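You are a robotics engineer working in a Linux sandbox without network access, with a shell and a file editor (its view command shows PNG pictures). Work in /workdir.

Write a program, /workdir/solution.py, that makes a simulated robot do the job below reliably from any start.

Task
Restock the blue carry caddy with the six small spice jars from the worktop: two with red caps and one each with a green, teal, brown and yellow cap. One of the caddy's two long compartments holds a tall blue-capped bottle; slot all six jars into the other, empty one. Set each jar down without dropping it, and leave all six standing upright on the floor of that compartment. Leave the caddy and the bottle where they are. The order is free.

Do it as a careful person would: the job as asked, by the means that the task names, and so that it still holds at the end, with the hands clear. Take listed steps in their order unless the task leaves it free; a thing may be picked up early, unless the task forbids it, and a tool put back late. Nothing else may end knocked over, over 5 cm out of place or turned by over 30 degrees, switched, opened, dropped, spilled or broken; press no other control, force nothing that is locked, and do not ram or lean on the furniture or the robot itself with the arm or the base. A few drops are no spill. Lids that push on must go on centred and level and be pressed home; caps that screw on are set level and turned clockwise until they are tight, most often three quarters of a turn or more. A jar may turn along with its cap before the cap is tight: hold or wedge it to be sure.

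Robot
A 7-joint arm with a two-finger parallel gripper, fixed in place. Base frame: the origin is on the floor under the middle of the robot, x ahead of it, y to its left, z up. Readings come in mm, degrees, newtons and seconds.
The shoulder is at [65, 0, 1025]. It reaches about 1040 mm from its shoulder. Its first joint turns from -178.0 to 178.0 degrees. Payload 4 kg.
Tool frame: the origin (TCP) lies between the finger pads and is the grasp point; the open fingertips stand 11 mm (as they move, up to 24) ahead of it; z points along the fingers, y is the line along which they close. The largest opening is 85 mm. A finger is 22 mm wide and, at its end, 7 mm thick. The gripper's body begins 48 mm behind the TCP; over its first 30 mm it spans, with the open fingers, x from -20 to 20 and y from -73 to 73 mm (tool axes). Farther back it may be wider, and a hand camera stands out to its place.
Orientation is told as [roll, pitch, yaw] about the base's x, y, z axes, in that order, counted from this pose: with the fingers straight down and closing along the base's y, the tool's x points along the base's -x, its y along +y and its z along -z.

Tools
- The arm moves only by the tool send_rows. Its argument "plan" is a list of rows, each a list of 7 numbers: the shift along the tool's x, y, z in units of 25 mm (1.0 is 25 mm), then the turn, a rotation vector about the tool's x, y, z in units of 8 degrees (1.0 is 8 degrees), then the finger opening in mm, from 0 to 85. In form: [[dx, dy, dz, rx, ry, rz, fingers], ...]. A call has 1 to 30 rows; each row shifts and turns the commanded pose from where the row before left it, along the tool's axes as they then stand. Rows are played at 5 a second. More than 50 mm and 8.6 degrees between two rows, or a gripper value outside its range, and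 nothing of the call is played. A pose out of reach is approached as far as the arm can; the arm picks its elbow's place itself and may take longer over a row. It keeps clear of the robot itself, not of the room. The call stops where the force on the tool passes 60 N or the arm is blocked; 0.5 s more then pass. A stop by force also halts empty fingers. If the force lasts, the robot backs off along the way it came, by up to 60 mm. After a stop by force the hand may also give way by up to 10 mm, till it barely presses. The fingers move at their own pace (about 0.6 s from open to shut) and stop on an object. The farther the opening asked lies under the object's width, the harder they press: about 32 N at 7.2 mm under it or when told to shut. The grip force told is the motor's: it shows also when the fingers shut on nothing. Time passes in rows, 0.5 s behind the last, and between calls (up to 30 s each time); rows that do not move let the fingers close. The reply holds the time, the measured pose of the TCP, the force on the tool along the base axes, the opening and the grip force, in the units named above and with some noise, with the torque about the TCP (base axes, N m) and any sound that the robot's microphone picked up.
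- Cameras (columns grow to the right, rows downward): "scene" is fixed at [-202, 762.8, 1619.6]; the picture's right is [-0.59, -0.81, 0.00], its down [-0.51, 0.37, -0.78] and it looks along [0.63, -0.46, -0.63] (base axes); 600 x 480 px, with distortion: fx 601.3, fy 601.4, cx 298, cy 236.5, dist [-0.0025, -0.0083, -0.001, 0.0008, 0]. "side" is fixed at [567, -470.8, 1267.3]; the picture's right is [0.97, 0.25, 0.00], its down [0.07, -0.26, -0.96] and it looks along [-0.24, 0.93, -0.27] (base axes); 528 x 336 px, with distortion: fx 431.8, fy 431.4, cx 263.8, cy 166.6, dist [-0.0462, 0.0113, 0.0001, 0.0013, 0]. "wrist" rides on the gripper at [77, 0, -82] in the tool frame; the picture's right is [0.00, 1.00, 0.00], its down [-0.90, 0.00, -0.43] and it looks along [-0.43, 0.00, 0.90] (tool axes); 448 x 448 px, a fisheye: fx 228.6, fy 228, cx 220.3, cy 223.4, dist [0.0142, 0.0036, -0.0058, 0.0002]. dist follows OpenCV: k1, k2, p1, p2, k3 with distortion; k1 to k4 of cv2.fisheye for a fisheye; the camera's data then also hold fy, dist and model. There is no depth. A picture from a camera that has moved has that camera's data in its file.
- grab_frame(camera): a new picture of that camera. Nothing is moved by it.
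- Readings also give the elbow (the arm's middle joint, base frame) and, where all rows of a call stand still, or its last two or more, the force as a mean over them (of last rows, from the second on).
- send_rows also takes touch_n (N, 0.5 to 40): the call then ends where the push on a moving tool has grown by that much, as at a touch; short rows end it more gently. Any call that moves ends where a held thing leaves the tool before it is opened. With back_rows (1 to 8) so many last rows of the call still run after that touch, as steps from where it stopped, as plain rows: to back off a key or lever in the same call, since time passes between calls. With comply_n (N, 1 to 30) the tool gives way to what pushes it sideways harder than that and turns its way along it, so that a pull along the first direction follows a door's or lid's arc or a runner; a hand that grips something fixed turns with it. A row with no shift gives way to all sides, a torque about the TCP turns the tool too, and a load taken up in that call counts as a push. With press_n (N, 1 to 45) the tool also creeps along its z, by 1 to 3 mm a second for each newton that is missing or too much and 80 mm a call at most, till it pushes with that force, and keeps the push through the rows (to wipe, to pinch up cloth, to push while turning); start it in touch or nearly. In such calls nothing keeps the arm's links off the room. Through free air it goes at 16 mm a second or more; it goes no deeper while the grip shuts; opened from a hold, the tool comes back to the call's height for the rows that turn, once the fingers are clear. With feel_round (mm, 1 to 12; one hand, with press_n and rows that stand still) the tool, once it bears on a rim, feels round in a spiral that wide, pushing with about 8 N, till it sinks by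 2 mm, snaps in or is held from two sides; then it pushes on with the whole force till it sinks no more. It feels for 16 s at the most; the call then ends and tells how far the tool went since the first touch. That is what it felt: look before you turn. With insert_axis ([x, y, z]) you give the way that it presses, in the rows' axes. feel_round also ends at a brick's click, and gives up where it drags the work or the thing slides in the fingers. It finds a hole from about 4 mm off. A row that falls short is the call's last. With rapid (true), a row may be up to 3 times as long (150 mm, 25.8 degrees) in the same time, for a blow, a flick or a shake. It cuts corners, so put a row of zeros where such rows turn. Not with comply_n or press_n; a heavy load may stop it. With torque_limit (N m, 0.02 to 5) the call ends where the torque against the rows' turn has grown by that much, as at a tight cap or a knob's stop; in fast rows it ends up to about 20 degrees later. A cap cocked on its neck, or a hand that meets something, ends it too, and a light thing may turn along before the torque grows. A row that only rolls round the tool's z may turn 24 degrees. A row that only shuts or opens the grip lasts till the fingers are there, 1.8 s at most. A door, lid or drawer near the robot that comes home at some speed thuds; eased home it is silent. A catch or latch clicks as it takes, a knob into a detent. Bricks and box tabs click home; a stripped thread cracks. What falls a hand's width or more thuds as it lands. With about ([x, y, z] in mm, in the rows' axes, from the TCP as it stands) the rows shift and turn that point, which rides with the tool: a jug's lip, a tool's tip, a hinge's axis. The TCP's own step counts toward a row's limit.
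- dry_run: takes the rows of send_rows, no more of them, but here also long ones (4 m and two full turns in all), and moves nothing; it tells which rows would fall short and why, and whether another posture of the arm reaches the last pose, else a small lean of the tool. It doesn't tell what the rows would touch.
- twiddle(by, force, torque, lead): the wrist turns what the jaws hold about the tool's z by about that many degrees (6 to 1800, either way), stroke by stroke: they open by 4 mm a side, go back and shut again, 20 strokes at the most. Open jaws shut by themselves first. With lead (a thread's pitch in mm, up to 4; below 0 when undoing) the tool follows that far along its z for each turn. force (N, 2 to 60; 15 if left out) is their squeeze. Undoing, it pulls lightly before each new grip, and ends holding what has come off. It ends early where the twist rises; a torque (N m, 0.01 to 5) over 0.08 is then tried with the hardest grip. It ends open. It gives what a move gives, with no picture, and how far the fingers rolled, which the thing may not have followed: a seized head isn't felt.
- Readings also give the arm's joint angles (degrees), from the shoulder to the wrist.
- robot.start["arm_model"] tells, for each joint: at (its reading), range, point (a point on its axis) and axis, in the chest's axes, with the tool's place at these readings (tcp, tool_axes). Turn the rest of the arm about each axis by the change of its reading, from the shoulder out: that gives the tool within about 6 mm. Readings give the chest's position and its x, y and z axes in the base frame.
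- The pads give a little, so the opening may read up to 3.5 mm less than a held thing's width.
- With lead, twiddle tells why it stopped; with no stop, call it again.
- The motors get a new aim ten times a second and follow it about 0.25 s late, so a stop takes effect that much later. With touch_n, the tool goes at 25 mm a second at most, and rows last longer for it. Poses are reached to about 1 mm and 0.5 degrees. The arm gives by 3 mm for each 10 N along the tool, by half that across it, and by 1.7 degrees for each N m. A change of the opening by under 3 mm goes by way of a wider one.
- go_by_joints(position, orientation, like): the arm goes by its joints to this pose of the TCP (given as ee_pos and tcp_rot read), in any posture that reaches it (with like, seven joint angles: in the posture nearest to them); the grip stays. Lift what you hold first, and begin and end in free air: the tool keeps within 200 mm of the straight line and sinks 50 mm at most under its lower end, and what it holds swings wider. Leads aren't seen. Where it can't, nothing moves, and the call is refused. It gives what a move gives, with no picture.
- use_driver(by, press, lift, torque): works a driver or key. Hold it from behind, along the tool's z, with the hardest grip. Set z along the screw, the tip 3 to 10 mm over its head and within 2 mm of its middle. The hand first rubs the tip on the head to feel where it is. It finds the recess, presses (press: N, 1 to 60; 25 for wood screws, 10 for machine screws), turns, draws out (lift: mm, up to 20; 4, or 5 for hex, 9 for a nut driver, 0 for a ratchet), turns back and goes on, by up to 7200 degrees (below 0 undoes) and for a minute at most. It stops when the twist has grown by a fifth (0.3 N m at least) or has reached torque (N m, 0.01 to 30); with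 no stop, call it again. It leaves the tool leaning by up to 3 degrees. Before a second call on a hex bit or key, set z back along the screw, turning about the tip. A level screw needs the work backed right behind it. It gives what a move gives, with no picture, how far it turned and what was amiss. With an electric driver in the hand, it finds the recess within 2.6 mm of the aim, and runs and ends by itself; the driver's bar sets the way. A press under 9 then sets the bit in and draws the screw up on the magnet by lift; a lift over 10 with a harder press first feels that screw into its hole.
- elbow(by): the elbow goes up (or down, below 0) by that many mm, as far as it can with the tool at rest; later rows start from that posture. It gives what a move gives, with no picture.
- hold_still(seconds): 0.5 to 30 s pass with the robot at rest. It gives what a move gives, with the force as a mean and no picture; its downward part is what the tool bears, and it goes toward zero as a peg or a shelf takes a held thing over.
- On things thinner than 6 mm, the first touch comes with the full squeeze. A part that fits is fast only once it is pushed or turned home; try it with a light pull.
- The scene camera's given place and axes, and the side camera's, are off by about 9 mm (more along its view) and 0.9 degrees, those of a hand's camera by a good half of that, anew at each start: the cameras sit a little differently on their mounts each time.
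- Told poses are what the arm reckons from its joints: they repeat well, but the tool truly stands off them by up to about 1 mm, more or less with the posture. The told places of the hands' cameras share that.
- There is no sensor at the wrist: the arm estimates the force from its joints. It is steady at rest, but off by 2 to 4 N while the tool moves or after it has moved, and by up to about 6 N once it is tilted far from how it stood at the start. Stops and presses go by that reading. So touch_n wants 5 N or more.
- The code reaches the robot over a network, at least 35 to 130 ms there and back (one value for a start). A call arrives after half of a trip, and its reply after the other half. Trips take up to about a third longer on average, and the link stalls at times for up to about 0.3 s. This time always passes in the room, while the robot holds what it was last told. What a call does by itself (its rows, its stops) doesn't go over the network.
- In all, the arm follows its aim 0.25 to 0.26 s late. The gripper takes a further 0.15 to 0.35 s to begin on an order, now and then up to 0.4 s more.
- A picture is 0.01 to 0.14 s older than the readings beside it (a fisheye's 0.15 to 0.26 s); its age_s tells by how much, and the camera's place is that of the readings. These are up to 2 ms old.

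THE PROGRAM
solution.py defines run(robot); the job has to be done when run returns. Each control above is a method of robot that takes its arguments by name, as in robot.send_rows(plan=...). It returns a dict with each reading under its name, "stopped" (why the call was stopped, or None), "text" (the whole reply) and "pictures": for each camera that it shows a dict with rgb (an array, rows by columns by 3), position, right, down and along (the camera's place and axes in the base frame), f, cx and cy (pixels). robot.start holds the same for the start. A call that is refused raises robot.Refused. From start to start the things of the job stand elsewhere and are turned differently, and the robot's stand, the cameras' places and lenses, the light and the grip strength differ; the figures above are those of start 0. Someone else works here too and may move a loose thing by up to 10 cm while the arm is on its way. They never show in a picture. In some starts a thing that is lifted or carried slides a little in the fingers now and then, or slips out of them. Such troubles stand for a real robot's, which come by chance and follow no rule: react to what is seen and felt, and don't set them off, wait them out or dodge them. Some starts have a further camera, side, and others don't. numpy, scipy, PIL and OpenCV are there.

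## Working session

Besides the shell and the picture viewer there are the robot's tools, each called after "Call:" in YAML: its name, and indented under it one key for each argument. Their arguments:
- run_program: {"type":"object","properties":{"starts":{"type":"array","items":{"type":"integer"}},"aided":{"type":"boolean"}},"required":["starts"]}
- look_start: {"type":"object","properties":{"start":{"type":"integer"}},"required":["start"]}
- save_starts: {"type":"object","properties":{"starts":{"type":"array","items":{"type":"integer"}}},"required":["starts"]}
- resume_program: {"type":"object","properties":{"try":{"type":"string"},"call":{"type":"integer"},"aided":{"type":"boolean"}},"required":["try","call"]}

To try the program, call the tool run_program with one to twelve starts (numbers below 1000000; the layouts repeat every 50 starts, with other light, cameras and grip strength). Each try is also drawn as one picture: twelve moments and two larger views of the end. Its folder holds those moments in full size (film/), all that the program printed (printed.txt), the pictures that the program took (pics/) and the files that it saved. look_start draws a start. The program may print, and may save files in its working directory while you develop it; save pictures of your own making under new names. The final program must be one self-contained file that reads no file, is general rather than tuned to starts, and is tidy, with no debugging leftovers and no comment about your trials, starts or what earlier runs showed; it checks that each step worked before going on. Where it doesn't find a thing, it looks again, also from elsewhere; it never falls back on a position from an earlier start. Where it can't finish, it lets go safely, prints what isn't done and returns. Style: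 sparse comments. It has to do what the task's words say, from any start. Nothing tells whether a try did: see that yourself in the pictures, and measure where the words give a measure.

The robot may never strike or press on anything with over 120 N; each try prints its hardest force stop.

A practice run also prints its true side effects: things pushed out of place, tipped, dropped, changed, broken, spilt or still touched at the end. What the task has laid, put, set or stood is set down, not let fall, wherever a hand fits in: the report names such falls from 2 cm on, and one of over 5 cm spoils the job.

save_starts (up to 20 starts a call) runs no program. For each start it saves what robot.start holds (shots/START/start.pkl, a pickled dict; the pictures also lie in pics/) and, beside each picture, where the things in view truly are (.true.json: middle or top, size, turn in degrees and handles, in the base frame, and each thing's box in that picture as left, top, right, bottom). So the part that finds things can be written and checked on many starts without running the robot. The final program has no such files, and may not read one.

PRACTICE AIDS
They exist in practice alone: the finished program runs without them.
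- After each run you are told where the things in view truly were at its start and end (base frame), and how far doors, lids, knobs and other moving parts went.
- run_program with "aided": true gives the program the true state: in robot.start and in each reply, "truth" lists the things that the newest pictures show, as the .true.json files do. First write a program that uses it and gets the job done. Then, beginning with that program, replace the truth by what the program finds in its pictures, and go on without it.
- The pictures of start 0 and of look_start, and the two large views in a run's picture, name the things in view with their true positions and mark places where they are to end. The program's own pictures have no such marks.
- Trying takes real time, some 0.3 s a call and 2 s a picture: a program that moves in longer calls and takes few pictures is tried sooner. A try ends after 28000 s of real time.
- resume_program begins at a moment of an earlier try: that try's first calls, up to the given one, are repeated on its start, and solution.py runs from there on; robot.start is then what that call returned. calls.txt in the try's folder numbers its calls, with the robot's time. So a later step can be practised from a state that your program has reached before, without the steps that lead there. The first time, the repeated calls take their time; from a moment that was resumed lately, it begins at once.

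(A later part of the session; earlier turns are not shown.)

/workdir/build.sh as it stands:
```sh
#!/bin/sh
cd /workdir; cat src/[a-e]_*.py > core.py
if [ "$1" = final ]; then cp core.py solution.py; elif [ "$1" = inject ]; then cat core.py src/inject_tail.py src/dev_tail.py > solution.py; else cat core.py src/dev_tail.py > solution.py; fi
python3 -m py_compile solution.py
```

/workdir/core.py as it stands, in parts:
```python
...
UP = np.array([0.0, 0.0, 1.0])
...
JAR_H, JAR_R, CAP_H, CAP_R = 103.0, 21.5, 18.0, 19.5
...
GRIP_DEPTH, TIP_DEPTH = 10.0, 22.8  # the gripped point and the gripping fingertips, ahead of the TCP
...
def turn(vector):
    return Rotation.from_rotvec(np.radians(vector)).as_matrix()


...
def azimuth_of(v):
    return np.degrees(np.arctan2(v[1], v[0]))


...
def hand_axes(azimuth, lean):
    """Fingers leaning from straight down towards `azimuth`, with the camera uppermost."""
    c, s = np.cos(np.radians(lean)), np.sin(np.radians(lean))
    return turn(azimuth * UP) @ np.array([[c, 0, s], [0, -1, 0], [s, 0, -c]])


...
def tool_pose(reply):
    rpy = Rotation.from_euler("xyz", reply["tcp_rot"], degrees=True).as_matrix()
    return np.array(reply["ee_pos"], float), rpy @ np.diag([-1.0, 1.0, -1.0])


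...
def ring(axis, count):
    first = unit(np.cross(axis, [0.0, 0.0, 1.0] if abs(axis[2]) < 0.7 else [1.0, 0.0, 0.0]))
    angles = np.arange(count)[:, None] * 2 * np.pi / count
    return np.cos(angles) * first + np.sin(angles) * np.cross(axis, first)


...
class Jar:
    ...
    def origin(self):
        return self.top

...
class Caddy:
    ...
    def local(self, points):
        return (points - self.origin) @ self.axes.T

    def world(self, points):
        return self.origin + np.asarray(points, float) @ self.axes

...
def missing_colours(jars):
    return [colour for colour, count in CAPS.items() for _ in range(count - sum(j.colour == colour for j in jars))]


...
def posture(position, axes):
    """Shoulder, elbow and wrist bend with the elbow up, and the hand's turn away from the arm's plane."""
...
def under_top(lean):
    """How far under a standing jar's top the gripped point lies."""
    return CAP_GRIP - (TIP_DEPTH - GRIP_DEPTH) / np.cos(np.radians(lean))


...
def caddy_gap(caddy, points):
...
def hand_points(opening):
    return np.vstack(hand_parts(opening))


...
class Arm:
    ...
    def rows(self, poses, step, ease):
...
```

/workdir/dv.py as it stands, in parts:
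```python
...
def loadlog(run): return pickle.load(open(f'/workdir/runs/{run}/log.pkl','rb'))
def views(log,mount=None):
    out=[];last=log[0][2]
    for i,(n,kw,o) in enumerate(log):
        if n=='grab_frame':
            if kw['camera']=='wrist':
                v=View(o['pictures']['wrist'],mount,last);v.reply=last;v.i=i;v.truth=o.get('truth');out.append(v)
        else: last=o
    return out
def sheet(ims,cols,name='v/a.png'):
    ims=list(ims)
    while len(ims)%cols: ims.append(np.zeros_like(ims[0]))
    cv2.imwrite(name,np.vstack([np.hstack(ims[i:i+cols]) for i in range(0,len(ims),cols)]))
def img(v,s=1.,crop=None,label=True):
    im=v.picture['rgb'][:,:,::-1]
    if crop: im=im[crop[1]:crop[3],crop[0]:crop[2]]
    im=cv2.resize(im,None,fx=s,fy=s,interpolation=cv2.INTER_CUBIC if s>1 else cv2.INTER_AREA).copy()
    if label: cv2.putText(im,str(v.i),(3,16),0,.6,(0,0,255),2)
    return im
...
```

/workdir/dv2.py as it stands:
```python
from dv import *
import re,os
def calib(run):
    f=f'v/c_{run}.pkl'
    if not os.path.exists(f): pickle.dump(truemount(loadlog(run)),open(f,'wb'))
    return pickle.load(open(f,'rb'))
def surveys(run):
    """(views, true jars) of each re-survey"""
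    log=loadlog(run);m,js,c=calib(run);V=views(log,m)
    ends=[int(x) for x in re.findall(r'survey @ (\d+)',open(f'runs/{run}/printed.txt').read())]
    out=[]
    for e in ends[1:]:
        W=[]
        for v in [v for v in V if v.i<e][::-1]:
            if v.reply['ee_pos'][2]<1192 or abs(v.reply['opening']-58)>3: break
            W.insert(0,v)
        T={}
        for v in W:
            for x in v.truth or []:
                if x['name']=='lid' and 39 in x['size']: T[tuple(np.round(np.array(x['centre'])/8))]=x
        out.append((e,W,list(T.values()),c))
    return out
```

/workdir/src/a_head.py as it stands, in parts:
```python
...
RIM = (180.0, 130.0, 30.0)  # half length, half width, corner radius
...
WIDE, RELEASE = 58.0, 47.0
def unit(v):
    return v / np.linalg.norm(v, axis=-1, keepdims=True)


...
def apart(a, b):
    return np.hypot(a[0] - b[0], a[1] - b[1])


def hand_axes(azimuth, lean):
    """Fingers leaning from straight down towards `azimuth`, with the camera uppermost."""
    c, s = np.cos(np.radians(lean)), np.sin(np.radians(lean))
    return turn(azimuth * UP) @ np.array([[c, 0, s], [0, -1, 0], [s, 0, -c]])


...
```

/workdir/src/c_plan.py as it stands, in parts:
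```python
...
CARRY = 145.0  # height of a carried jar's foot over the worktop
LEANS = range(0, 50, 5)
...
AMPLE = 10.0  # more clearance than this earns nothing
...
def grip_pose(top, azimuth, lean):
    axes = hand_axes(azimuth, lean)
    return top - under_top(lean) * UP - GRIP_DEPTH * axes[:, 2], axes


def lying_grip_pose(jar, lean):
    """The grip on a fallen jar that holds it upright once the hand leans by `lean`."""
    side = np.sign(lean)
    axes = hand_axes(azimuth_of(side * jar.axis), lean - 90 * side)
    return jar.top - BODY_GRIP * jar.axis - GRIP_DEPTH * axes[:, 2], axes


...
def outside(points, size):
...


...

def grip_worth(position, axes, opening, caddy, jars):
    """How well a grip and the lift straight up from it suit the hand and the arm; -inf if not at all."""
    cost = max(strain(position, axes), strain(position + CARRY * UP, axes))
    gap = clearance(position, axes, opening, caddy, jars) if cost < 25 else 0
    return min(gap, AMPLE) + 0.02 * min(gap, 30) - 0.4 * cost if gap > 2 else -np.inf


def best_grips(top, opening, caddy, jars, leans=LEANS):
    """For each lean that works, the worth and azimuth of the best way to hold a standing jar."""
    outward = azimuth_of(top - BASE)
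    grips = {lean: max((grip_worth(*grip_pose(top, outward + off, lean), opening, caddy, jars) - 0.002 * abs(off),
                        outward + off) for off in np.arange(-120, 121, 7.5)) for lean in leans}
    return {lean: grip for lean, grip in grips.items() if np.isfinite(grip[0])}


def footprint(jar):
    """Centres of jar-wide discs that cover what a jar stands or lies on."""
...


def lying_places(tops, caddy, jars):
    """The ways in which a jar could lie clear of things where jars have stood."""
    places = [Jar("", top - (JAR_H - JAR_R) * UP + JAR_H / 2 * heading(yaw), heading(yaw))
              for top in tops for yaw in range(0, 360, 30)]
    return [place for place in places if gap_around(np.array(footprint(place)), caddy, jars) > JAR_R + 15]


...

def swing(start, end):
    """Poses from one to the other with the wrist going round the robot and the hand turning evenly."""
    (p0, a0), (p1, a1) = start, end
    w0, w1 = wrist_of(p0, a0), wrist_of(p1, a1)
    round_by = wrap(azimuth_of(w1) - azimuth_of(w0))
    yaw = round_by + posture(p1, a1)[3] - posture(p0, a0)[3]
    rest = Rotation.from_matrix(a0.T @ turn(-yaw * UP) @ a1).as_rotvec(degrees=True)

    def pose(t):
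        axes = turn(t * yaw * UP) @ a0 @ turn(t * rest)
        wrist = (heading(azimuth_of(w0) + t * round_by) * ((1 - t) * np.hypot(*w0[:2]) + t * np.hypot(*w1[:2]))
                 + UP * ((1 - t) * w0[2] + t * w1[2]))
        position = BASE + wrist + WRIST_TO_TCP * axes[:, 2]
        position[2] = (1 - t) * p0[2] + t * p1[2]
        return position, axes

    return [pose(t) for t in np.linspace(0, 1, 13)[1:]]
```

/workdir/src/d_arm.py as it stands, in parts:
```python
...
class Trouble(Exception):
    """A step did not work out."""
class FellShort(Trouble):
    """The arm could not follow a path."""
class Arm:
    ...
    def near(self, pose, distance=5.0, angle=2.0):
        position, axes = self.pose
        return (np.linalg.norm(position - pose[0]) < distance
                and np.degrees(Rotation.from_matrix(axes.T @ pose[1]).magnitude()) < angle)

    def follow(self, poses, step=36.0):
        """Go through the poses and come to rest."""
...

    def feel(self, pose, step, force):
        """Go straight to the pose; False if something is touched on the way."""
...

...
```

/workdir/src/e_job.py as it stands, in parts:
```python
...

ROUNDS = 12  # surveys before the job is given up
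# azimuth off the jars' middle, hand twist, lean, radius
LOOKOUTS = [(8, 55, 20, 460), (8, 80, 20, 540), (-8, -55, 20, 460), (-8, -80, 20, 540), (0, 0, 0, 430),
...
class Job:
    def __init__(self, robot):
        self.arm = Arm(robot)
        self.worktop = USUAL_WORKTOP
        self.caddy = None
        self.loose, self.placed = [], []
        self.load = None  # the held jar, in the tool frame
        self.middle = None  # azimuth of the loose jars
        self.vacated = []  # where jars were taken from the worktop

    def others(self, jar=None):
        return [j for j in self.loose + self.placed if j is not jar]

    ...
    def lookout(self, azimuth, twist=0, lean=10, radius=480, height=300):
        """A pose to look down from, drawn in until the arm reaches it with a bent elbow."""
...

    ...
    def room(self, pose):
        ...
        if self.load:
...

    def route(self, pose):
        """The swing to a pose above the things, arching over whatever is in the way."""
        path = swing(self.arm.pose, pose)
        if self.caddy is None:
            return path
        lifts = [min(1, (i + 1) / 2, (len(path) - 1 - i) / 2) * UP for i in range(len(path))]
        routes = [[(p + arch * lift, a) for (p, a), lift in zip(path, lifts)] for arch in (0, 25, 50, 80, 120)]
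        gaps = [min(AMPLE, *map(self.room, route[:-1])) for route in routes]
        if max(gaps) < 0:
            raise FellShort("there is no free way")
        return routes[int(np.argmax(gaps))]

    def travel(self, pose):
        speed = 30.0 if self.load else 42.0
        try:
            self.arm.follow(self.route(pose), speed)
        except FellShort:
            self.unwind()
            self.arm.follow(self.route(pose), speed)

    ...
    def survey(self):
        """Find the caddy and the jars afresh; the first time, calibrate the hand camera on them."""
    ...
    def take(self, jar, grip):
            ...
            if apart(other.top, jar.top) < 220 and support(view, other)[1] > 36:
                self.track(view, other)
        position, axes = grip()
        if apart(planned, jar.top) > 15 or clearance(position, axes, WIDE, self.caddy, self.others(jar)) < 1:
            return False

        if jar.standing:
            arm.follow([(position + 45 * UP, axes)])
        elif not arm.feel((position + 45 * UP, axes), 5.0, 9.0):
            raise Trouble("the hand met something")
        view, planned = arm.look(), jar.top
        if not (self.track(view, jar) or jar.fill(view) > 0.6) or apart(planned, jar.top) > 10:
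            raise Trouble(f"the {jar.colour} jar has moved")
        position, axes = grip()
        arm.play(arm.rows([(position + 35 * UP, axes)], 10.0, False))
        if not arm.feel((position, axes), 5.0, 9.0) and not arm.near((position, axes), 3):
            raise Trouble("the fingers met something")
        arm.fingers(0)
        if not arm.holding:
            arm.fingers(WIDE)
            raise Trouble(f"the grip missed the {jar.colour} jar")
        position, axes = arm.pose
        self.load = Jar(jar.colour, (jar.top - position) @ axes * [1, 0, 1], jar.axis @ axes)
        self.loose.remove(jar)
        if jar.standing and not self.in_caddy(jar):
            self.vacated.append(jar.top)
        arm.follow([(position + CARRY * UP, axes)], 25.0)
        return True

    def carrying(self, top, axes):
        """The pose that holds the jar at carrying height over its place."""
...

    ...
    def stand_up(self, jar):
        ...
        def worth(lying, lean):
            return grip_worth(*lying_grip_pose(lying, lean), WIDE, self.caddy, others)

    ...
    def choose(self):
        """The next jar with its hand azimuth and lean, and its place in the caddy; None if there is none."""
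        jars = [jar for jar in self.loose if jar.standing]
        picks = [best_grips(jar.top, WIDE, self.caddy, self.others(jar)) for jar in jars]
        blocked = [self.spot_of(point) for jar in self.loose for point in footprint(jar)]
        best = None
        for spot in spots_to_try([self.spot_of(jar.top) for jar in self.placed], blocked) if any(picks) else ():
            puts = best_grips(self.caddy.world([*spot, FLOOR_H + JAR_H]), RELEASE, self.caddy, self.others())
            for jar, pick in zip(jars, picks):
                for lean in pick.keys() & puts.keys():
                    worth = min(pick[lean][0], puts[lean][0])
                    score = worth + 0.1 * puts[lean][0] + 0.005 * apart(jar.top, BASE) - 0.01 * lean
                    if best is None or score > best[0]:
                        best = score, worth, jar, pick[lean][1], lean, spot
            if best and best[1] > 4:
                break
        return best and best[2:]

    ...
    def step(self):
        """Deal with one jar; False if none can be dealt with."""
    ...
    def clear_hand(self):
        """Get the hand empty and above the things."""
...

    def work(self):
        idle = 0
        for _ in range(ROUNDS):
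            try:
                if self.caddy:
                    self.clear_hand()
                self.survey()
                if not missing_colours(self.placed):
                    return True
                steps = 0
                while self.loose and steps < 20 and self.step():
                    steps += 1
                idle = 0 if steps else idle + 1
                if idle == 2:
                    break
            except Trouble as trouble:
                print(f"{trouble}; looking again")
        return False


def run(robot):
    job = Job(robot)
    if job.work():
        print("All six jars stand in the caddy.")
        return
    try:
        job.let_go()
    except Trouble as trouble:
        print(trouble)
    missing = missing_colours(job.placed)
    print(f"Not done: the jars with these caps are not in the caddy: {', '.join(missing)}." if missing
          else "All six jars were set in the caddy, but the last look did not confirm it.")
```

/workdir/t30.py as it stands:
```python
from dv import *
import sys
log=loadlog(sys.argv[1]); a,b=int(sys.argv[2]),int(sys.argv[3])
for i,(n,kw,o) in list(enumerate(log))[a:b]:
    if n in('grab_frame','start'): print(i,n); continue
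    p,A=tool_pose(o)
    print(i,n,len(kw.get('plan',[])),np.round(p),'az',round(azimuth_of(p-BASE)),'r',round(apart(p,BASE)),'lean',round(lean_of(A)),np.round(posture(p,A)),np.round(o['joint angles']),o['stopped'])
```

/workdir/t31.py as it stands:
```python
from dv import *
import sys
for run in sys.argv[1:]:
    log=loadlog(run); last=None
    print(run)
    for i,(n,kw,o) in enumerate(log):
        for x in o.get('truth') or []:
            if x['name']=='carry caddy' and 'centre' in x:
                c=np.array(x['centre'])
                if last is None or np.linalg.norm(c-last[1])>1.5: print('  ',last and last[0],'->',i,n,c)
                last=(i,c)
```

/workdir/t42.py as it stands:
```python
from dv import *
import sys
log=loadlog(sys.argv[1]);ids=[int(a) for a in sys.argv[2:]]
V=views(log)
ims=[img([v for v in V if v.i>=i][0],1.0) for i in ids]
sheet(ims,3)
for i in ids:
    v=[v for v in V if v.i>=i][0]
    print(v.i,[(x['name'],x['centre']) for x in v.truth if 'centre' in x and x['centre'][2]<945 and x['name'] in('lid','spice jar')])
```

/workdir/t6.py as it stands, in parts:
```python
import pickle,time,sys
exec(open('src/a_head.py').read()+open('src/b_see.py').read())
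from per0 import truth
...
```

```bash
cd /workdir; python3 t31.py 024_start157 024_start106 | head -24; python3 t30.py 024_start157 108 132 | cut -c1-200
```

```text
024_start157
   None -> 0 start [ 686.  163. 1015.]
   146 -> 147 send_rows [ 674.  182. 1061.]
   147 -> 148 send_rows [ 667.  191. 1064.]
   148 -> 149 send_rows [ 658.  199. 1062.]
   149 -> 150 send_rows [ 561.  242. 1042.]
   234 -> 235 send_rows [ 574.  238. 1043.]
   236 -> 237 send_rows [ 559.  240. 1041.]
   306 -> 307 send_rows [ 576.  237. 1044.]
   308 -> 309 send_rows [ 558.  240. 1041.]
   525 -> 526 send_rows [ 576.  236. 1044.]
   527 -> 528 send_rows [ 557.  239. 1041.]
   589 -> 596 send_rows [ 546.  246. 1032.]
024_start106
   None -> 2 go_by_joints [ 580.  198. 1015.]
   156 -> 157 send_rows [ 608.  165. 1015.]
108 send_rows 1 [ 562.  290. 1260.] az 30 r 580 lean 35 [14. 61. 70. -0.] [29. 14. -1. 61.  0. 70. -0.] None
109 send_rows 13 [ 658.  122. 1246.] az 12 r 610 lean 31 [ 27.  42.  88. -46.] [ 29.  27.  15.  43.  13.  86. -38.] None
110 grab_frame
111 send_rows 15 [ 652.  151. 1246.] az 14 r 611 lean 31 [28. 41. 89. 46.] [ -1.  28. -11.  40. -15.  88.  39.] None
112 grab_frame
113 send_rows 22 [ 669.  158. 1312.] az 15 r 629 lean 32 [ 40.   5. 108.  33.] [  6.  41.  -7.   2. -11. 109.  23.] None
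114 go_by_joints 0 [ 550.  284. 1261.] az 30 r 567 lean 32 [14. 59. 75. -0.] [28. 14. -2. 59.  1. 75. -0.] None
115 send_rows 1 [ 551.  283. 1260.] az 30 r 567 lean 32 [14. 59. 75. -0.] [28. 14. -2. 59.  1. 75. -0.] None
116 send_rows 16 [ 594.  133. 1156.] az 14 r 550 lean 35 [ 24.  65.  84. -79.] [ 43.  25.  19.  66.  26.  81. -75.] None
117 grab_frame
118 send_rows 23 [ 595.  131. 1044.] az 14 r 551 lean 35 [ 27.  82.  68. -78.] [ 45.  27.  21.  83.  27.  64. -84.] None
119 send_rows 21 [ 596.  131. 1014.] az 14 r 551 lean 35 [ 29.  85.  65. -79.] [ 46.  29.  22.  86.  27.  60. -87.] stopped in row 16: the force on the tool changed by as much as was asked; the comman
120 send_rows 1 [ 596.  131. 1014.] az 14 r 551 lean 35 [ 29.  85.  65. -79.] [ 46.  29.  22.  86.  27.  60. -87.] None
121 send_rows 9 [ 595.  131. 1156.] az 14 r 551 lean 35 [ 25.  65.  84. -79.] [ 44.  25.  21.  66.  25.  80. -74.] None
122 grab_frame
123 send_rows 11 [ 383.  215. 1155.] az 34 r 388 lean 20 [  12.   76.   97. -106.] [  61.   12.   16.   76.   17.   96. -101.] None
124 grab_frame
125 send_rows 8 [ 383.  214. 1054.] az 34 r 387 lean 20 [  14.   93.   80. -106.] [  60.   14.   15.   93.   16.   79. -106.] None
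126 grab_frame
127 send_rows 1 [ 381.  215. 1045.] az 34 r 386 lean 20 [  14.   94.   78. -106.] [  60.   14.   15.   94.   16.   77. -107.] None
128 send_rows 8 [ 381.  214. 1010.] az 34 r 386 lean 20 [  16.   98.   72. -106.] [  60.   16.   14.   99.   17.   71. -109.] None
129 send_rows 1 [ 381.  214. 1010.] az 34 r 386 lean 20 [  16.   99.   72. -106.] [  60.   16.   14.   99.   17.   71. -109.] None
130 send_rows 11 [ 381.  215. 1155.] az 34 r 386 lean 20 [  12.   77.   97. -106.] [  60.   12.   14.   77.   17.   96. -101.] None
131 send_rows 9 [ 486.  213. 1155.] az 27 r 476 lean 20 [ 23.  61.  98. -96.] [ 50.  23.  19.  62.  13.  96. -88.] None
```

```bash
cd /workdir; python3 t30.py 024_start157 132 152 | cut -c1-200; echo; python3 t30.py 024_start106 138 166 | cut -c1-200; python3 t42.py 024_start157 141 143 145 147 | head -0
```

```text
132 grab_frame
133 send_rows 9 [ 595.  185. 1155.] az 19 r 566 lean 20 [ 36.  40. 102. -86.] [ 37.  36.  20.  40.   8. 101. -75.] None
134 grab_frame
135 send_rows 23 [ 595.  184. 1044.] az 19 r 566 lean 20 [ 34.  63.  82. -86.] [ 39.  35.  19.  63.   9.  80. -81.] None
136 send_rows 21 [ 595.  185. 1014.] az 19 r 566 lean 20 [ 35.  67.  78. -86.] [ 40.  36.  19.  67.   9.  76. -82.] stopped in row 15: the force on the tool changed by as much as was asked; the comman
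137 send_rows 1 [ 595.  184. 1014.] az 19 r 566 lean 20 [ 35.  67.  77. -86.] [ 39.  35.  19.  68.   9.  75. -82.] None
138 send_rows 9 [ 594.  184. 1154.] az 19 r 565 lean 20 [ 35.  41. 102. -86.] [ 37.  35.  20.  41.   8. 101. -76.] None
139 grab_frame
140 send_rows 19 [ 561.  241. 1155.] az 26 r 556 lean 25 [17. 72. 69. 29.] [ 12.  17. -10.  72.  -9.  69.  29.] None
141 grab_frame
142 send_rows 8 [ 561.  240. 1055.] az 26 r 556 lean 25 [19. 87. 53. 29.] [ 11.  20. -11.  87. -10.  52.  32.] None
143 grab_frame
144 send_rows 1 [ 562.  239. 1045.] az 26 r 556 lean 25 [19. 88. 51. 29.] [ 11.  20. -11.  88. -10.  51.  33.] None
145 send_rows 8 [ 561.  239. 1009.] az 25 r 555 lean 25 [21. 93. 45. 29.] [ 11.  22. -11.  93. -10.  44.  33.] None
146 send_rows 1 [ 562.  238. 1010.] az 25 r 556 lean 25 [21. 93. 45. 28.] [ 12.  21. -10.  93.  -9.  44.  33.] None
147 send_rows 11 [ 563.  238. 1148.] az 25 r 556 lean 24 [18. 70. 71. 30.] [ 11.  19. -10.  70. -10.  71.  29.] None
148 send_rows 4 [ 563.  239. 1168.] az 25 r 557 lean 24 [18. 67. 74. 30.] [ 12.  19. -10.  67.  -9.  74.  28.] None
149 send_rows 1 [ 560.  244. 1174.] az 26 r 556 lean 25 [18. 66. 75. 30.] [ 11.  19. -11.  66. -10.  74.  28.] None
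150 send_rows 15 [ 652.  148. 1247.] az 14 r 611 lean 30 [ 29.  39.  90. -45.] [ 29.  28.  12.  39.  14.  90. -38.] None
151 go_by_joints 0 [ 493.  250. 1230.] az 30 r 500 lean 15 [17. 55. 93. -0.] [28. 17. -4. 54.  2. 94. -1.] None

138 send_rows 1 [225. 597. 982.] az 75 r 620 lean 60 [ 27. 119.  32.  26.] [ 22.  45. -63. 118. -24. -23.  63.] None
139 send_rows 9 [ 225.  597. 1123.] az 75 r 620 lean 60 [ 13. 107.  22.  26.] [ 22.  22. -56. 106. -34.   5.  56.] None
140 send_rows 9 [ 224.  600. 1157.] az 75 r 621 lean 35 [18. 75. 52.  0.] [77. 18.  3. 75. -2. 52.  2.] None
141 grab_frame
142 send_rows 8 [ 223.  599. 1056.] az 75 r 621 lean 35 [21. 90. 35. -0.] [76. 21.  2. 90. -2. 35.  1.] None
143 grab_frame
144 send_rows 1 [ 224.  600. 1048.] az 75 r 622 lean 35 [21. 90. 34.  0.] [76. 21.  2. 90. -2. 34.  2.] None
145 send_rows 8 [ 224.  600. 1010.] az 75 r 622 lean 35 [23. 94. 28.  0.] [76. 23.  2. 94. -2. 28.  2.] None
146 send_rows 1 [ 224.  600. 1010.] az 75 r 622 lean 35 [23. 95. 27. -0.] [76. 23.  2. 95. -2. 27.  1.] None
147 send_rows 11 [ 224.  600. 1156.] az 75 r 622 lean 35 [18. 75. 52. -0.] [75. 18.  1. 75. -1. 52.  0.] None
148 send_rows 18 [ 527.  390. 1156.] az 40 r 608 lean 35 [ 24.  67.  69. -53.] [ 72.  25.  32.  68.  12.  65. -47.] None
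149 grab_frame
150 send_rows 8 [ 527.  390. 1261.] az 40 r 608 lean 35 [ 27.  42.  88. -53.] [ 66.  28.  31.  43.   8.  86. -40.] None
151 go_by_joints 0 [ 506.  373. 1261.] az 40 r 581 lean 35 [14. 61. 70. -0.] [40. 14. -0. 62. -0. 70.  0.] None
152 send_rows 1 [ 506.  373. 1261.] az 40 r 581 lean 35 [14. 62. 70. -0.] [40. 14. -0. 62. -0. 70. -0.] None
153 send_rows 13 [ 588.  198. 1247.] az 21 r 564 lean 31 [ 20.  54.  85. -47.] [ 41.  20.  15.  54.  15.  84. -40.] None
154 grab_frame
155 send_rows 15 [ 564.  193. 1247.] az 21 r 540 lean 31 [16. 59. 84. 47.] [  5.  16.  -6.  58. -20.  83.  44.] None
156 grab_frame
157 send_rows 22 [ 547.  226. 1155.] az 25 r 537 lean 35 [ 23.  68.  83. -79.] [ 58.  23.  24.  69.  25.  80. -75.] None
158 grab_frame
159 send_rows 6 [ 552.  224. 1156.] az 24 r 541 lean 35 [ 23.  67.  83. -79.] [ 57.  23.  24.  68.  24.  80. -74.] None
160 grab_frame
161 send_rows 23 [ 554.  224. 1046.] az 24 r 542 lean 35 [ 25.  84.  67. -79.] [ 60.  26.  26.  85.  25.  62. -83.] None
162 send_rows 21 [ 554.  224. 1033.] az 24 r 542 lean 35 [ 26.  86.  65. -78.] [ 60.  27.  26.  86.  26.  60. -84.] stopped in row 7: the force on the tool changed by as much as was asked; the command
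163 grab_frame
164 send_rows 4 [ 554.  224. 1041.] az 24 r 543 lean 35 [ 26.  85.  66. -78.] [ 59.  26.  26.  86.  25.  61. -84.] None
165 send_rows 19 [ 553.  222. 1002.] az 24 r 541 lean 35 [ 28.  89.  62. -78.] [ 60.  29.  26.  90.  26.  56. -86.] stopped in row 17: the force on the tool changed by as much as was asked; the commanException ignored on flushing sys.stdout:
BrokenPipeError: [Errno 32] Broken pipe
```

View /workdir/runs/024_start157/film.png

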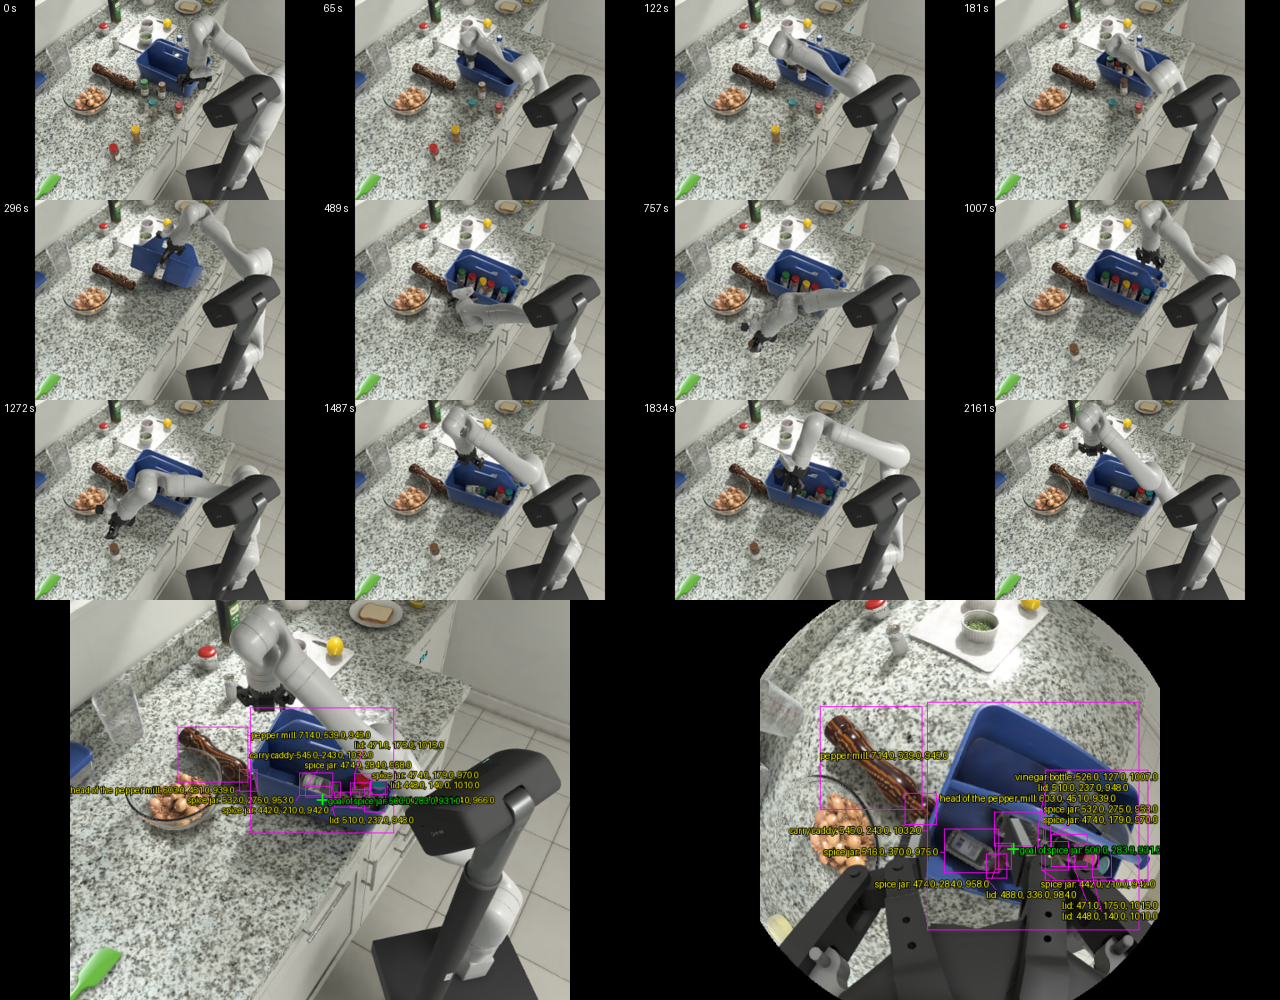

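```bash
cd /workdir; cat > t52.py <<'E'
from dv2 import *
run='024_start106';log=loadlog(run);m,js,c=calib(run)
p,a=tool_pose(log[155][2])
load=np.array([0,0,GRIP_DEPTH])+under_top(35)*(UP@hand_axes(0,35));ax=UP@hand_axes(0,35)
for r in log[157][1]['plan']:
    p=p+a@(np.array(r[:3])*25);a=a@turn(np.array(r[3:6])*8)
    foot=p+(load-JAR_H*ax+JAR_R*ring(ax,12))@a.T
    print(c.local(p).round(),np.round(posture(p,a)),round(caddy_gap(c,p+hand_points(47)@a.T)),round(caddy_gap(c,foot)))
print(log[157][2]['text'][:600])
ims=[img(v) for v in views(log) if v.i in(149,154,156,158,160,163)];sheet(ims,3)
E
python3 t52.py
```

```text
[-10.   7. 344.] [17. 56. 85. 45.] 80 7
[ -3.   5. 361.] [18. 52. 87. 42.] 97 21
[  7.   3. 387.] [20. 43. 91. 37.] 123 46
[ 15.  -0. 413.] [23. 33. 97. 32.] 149 72
[ 23.  -3. 439.] [ 29.  15. 106.  26.] 175 98
[ 35.  -7. 434.] [ 29.  18. 102.  17.] 170 92
[ 45. -10. 427.] [28. 22. 98.  7.] 163 85
[ 51. -12. 420.] [27. 25. 96. -2.] 156 78
[ 54. -12. 413.] [ 27.  27.  94. -12.] 149 72
[ 54. -11. 406.] [ 27.  29.  93. -21.] 142 65
[ 51.  -8. 399.] [ 26.  32.  93. -31.] 135 58
[ 46.  -3. 392.] [ 26.  33.  93. -41.] 128 51
[ 38.   4. 385.] [ 26.  35.  95. -50.] 121 45
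[ 28.  13. 376.] [ 26.  38.  96. -59.] 113 36
[ 22.  19. 349.] [ 24.  46.  92. -63.] 89 16
[ 17.  24. 323.] [ 23.  53.  89. -67.] 66 11
[ 11.  30. 296.] [ 23.  59.  87. -71.] 49 -2
[  4.  37. 270.] [ 22.  64.  85. -75.] 35 5
[  0.  41. 253.] [ 22.  67.  84. -78.] 30 9
[ -2.  44. 244.] [ 23.  68.  83. -79.] 25 11
[ -2.  44. 244.] [ 23.  68.  83. -79.] 25 11
[ -2.  44. 244.] [ 23.  68.  83. -79.] 25 11
clock: 326.6
ee_pos: [547.4, 225.8, 1155.0]
tcp_rot: [0.2, 35.0, 144.5]
wrist_force: [1.5, 1.3, -1.6]
mean force: [0.77, 1.11, -1.03]
ft_torque: [-0.32, 0.09, -0.07]
opening: 38.9
grasp_force: 41.4
joint angles: [58.1, 23.1, 23.6, 68.9, 24.7, 79.6, -75.0]
elbow: [154.0, 139.2, 1411.0]
joints allow a turn about the tool's z of: [150.0, -260.0]
chest position: [0.1, 0.0, 1024.7]
chest axes: [[1.0, 0.0, 0.0], [0.0, 1.0, 0.0], [0.0, 0.0, 1.0]]
```

View /workdir/v/a.png

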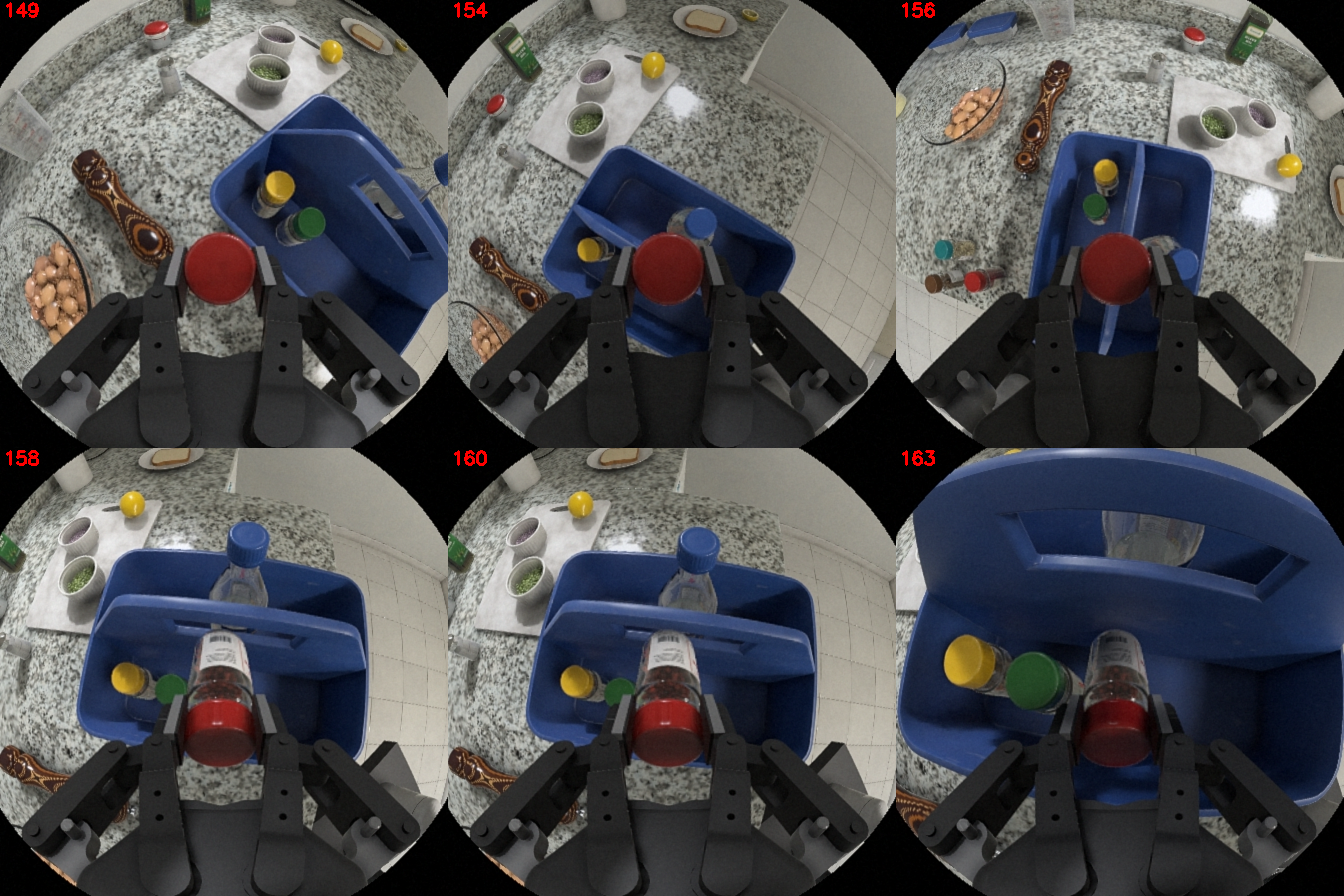

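```bash
cd /workdir; python3 - <<'E'
s=open('src/e_job.py').read()
a=s.index("    def route(self, pose):"); b=s.index("    def travel(self, pose):")
s=s[:a]+'''    def route(self, pose):
        """The swing to a pose above the things: direct if that is clear, else up, level across and down."""
        start = self.arm.pose
        routes = [swing(start, pose)]
        if self.caddy is None:
            return routes[0]
        for extra in (0, 30, 60, 100):
            up, over = ((np.r_[p[:2], max(start[0][2], pose[0][2]) + extra], a) for p, a in (start, pose))
            route = swing(start, up, 4) + swing(up, over) + swing(over, pose, 4)
            if min(posture(*step)[1] for step in route) > 10:
                routes.append(route)
        enough = min(AMPLE, self.room(start), self.room(pose)) - 1
        gaps = [min(enough, *map(self.room, route)) for route in routes]
        if max(gaps) < min(enough, 0):
            raise FellShort("there is no free way")
        return routes[int(np.argmax(gaps))]

'''+s[b:]
s=s.replace('''ROUNDS = 12  # surveys before the job is given up
''','''PATIENCE = 5  # surveys in a row without progress before the job is given up
''')
a=s.index("    def work(self):"); b=s.index("def run(robot):")
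s=s[:a]+'''    def work(self):
        most = fruitless = 0
        while fruitless < PATIENCE:
            try:
                if self.caddy:
                    self.clear_hand()
                self.survey()
                if not missing_colours(self.placed):
                    return True
                for _ in range(20):
                    if not (self.loose and self.step()):
                        break
            except Trouble as trouble:
                print(f"{trouble}; looking again")
            fruitless = 0 if len(self.placed) > most else fruitless + 1
            most = max(most, len(self.placed))
        return False


'''+s[b:]
s=s.replace('''        self.vacated = []  # where jars were taken from the worktop
''','''        self.vacated = []  # where jars were taken from the worktop
        self.snags = []  # grips on the way to which the hand met something
''')
s=s.replace('''        elif not arm.feel((position + 45 * UP, axes), 5.0, 9.0):
            raise Trouble("the hand met something")
''','''        elif not arm.feel((position + 45 * UP, axes), 5.0, 9.0):
            self.snags.append((position, axes))
            raise Trouble("the hand met something")
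''')
s=s.replace('''            raise Trouble("the fingers met something")
''','''            self.snags.append((position, axes))
            raise Trouble("the hand met something")
''')
s=s.replace('''        arm.follow([(position + CARRY * UP, axes)], 25.0)
''','''        aside = from_under_rim(self.caddy, jar)
        if aside.any():
            arm.follow([(position + 2 * UP, axes), (position + 2 * UP + aside, axes)], 5.0)
        arm.follow([(position + aside + CARRY * UP, axes)], 25.0)
''')
s=s.replace("return grip_worth(*lying_grip_pose(lying, lean), WIDE, self.caddy, others)","return grip_worth(*lying_grip_pose(lying, lean), WIDE, self.caddy, others, self.snags)")
s=s.replace("picks = [best_grips(jar.top, WIDE, self.caddy, self.others(jar)) for jar in jars]","picks = [best_grips(jar.top, WIDE, self.caddy, self.others(jar), snags=self.snags) for jar in jars]")
open('src/e_job.py','w').write(s)

s=open('src/c_plan.py').read()
s=s.replace('''def grip_worth(position, axes, opening, caddy, jars):
    """How well a grip and the lift straight up from it suit the hand and the arm; -inf if not at all."""
''','''def grip_worth(position, axes, opening, caddy, jars, snags):
    """How well a grip and the lift straight up from it suit the hand and the arm; -inf if not at all."""
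    if any(apart(position, p) < 30 and angle_between(axes, a) < 40 for p, a in snags):
        return -np.inf
''')
s=s.replace("def best_grips(top, opening, caddy, jars, leans=LEANS):","def best_grips(top, opening, caddy, jars, leans=LEANS, snags=()):")
s=s.replace('''    grips = {lean: max((grip_worth(*grip_pose(top, outward + off, lean), opening, caddy, jars) - 0.002 * abs(off),
                        outward + off) for off in np.arange(-120, 121, 7.5)) for lean in leans}
''','''    grips = {lean: max((grip_worth(*grip_pose(top, outward + off, lean), opening, caddy, jars, snags)
                        - 0.002 * abs(off), outward + off) for off in np.arange(-120, 121, 7.5)) for lean in leans}
''')
s=s.replace('''def lying_places(tops''','''def from_under_rim(caddy, jar):
    """The shift that a jar beside the caddy needs before it can be lifted past the rim."""
    point = min(caddy.local(np.array(footprint(jar))), key=lambda p: outside(p, RIM))
    gap = outside(point, RIM)
    if not 0 < gap < JAR_R + 6:
        return np.zeros(3)
    core = np.subtract(RIM[:2], RIM[2])
    return (JAR_R + 8 - gap) * unit(point[:2] - np.clip(point[:2], -core, core)) @ caddy.axes[:2]


def lying_places(tops''')
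s=s.replace("def swing(start, end):","def swing(start, end, count=20):")
s=s.replace("np.linspace(0, 1, 13)[1:]","np.linspace(0, 1, count + 1)[1:]")
open('src/c_plan.py','w').write(s)

s=open('src/a_head.py').read()
s=s.replace('''def hand_axes(azimuth''','''def angle_between(axes, other):
    return np.degrees(Rotation.from_matrix(axes.T @ other).magnitude())


def hand_axes(azimuth''')
open('src/a_head.py','w').write(s)
s=open('src/d_arm.py').read()
s=s.replace('''        return (np.linalg.norm(position - pose[0]) < distance
                and np.degrees(Rotation.from_matrix(axes.T @ pose[1]).magnitude()) < angle)
''','''        return np.linalg.norm(position - pose[0]) < distance and angle_between(axes, pose[1]) < angle
''')
open('src/d_arm.py','w').write(s)
E
./build.sh inject; cat t27.py
```

```text
import sys,glob,os,importlib,pickle,numpy as np
import dv2
from multiprocessing import Pool
def one(a):
    mod,run=a
    C=importlib.import_module(mod)
    m,js,c=dv2.calib(run)
    job=C.Job.__new__(C.Job);job.caddy=C.Caddy(c.origin,c.axes);job.loose=[C.Jar(j.colour,j.top) for j in js];job.placed=[];job.worktop=c.origin[2]
    out=[]
    while job.loose:
        ch=job.choose()
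        if not ch: out.append(None);break
        jar,az,lean,spot=ch
        g1=C.clearance(*C.grip_pose(jar.top,az,lean),C.WIDE,job.caddy,job.others(jar))
        job.loose.remove(jar)
        top=job.caddy.world([*spot,107])
        az2=C.best_grips(top,C.RELEASE,job.caddy,job.others(),[lean])[lean][1]
        g2=C.clearance(*C.grip_pose(top,az2,lean),C.RELEASE,job.caddy,job.others())
        job.placed.append(C.Jar(jar.colour,top))
        out.append((lean,round(g1,1),round(g2,1),spot in C.SLOTS))
    return out
if __name__=='__main__':
    runs=[os.path.basename(d) for p in ('007','008','009','011') for d in sorted(glob.glob(f'runs/{p}_*'))]
    for mod in sys.argv[1:]:
        R=Pool(2).map(one,[(mod,r) for r in runs])
        print(mod,'stuck',[r for r,o in zip(runs,R) if None in o],'off-plan',sum(not x[3] for o in R for x in o if x))
        for k in range(6):
            X=np.array([o[k][:3] for o in R if len(o)>k and o[k]])
            print(k,len(X),'lean',np.percentile(X[:,0],[0,50,100]),'pick',np.percentile(X[:,1],[0,10,50]).round(1),'put',np.percentile(X[:,2],[0,10,50]).round(1))
```

```bash
cd /workdir; cat > t53.py <<'E'
import sys,glob,os,importlib,pickle,numpy as np
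import dv2
from multiprocessing import Pool
def one(a):
    mod,run=a
    C=importlib.import_module(mod)
    m,js,c=dv2.calib(run)
    class A(C.Arm):
        pose=None
    class Rb: start={}
    job=C.Job(Rb);job.arm=arm=A(Rb);job.caddy=C.Caddy(c.origin,c.axes);job.loose=[C.Jar(j.colour,j.top) for j in js];job.worktop=c.origin[2]
    job.middle=C.azimuth_of(np.mean([j.top for j in js]+[job.caddy.world([0,350,0])],0)-C.BASE)
    arm.pose=job.lookout(job.middle,0,0,430,290)
    out=[]
    def go(pose,tag):
        try: r=job.route(pose)
        except C.FellShort: out.append((tag,1,-99,0));arm.pose=pose;return
        p,a=arm.pose;g=[];top=max(x[0][2] for x in r)-max(p[2],pose[0][2])
        for row in arm.rows(r,30. if job.load else 42.,True):
            for _ in range(3):
                p=p+a@np.array(row[:3])*25/3;a=a@C.turn(np.array(row[3:6])*8/3);g.append(job.room((p,a)))
        out.append((tag,int(len(r)>20 or top>1),min(g),top));arm.pose=pose
    while job.loose:
        jar,az,lean,spot=job.choose()
        p,a=C.grip_pose(jar.top,az,lean);go((p+C.CARRY*C.UP,a),0)
        job.loose.remove(jar);job.load=C.Jar(jar.colour,(jar.top-p)@a,C.UP@a)
        top=job.caddy.world([*spot,107])
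        pose=job.carrying(top,C.hand_axes(C.best_grips(top,C.RELEASE,job.caddy,job.others(),[lean])[lean][1],lean))
        short=[s for s in job.route(pose) if C.outside(job.caddy.local(s[0]),C.RIM)>40]
        if short: go(short[-1],1)
        go(pose,2)
        job.load=None;job.placed.append(C.Jar(jar.colour,top))
    go(job.over(job.caddy.origin,-35),3)
    return out
if __name__=='__main__':
    runs=[os.path.basename(d) for p in ('007','008','009','011') for d in sorted(glob.glob(f'runs/{p}_*'))]
    for mod in sys.argv[1:]:
        R=np.array(sum(Pool(2).map(one,[(mod,r) for r in runs]),[]))
        for k in range(4):
            X=R[R[:,0]==k];print(mod,k,len(X),'indirect',int(X[:,1].sum()),'gap',np.percentile(X[:,2],[0,2,10,50]).round(1),'top',X[:,3].max().round())
E
time python3 t53.py core_old core
```

```text
core_old 0 250 indirect 0 gap [17.9 23.5 25.1 28.8] top 0.0
core_old 1 243 indirect 0 gap [31.2 32.1 34.1 41.1] top 0.0
core_old 2 250 indirect 2 gap [ 4.2 10.7 12.4 22.5] top 107.0
core_old 3 42 indirect 0 gap [39.4 39.4 39.8 41.3] top 0.0
core 0 250 indirect 0 gap [17.5 23.4 25.1 28.6] top 0.0
core 1 248 indirect 0 gap [31.6 31.8 32.8 37.4] top 0.0
core 2 250 indirect 7 gap [10.3 10.8 12.8 22.2] top 0.0
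core 3 42 indirect 0 gap [39.4 39.4 39.8 41.4] top 0.0
real	2m7.102s
user	3m42.391s
sys	0m0.076s
```

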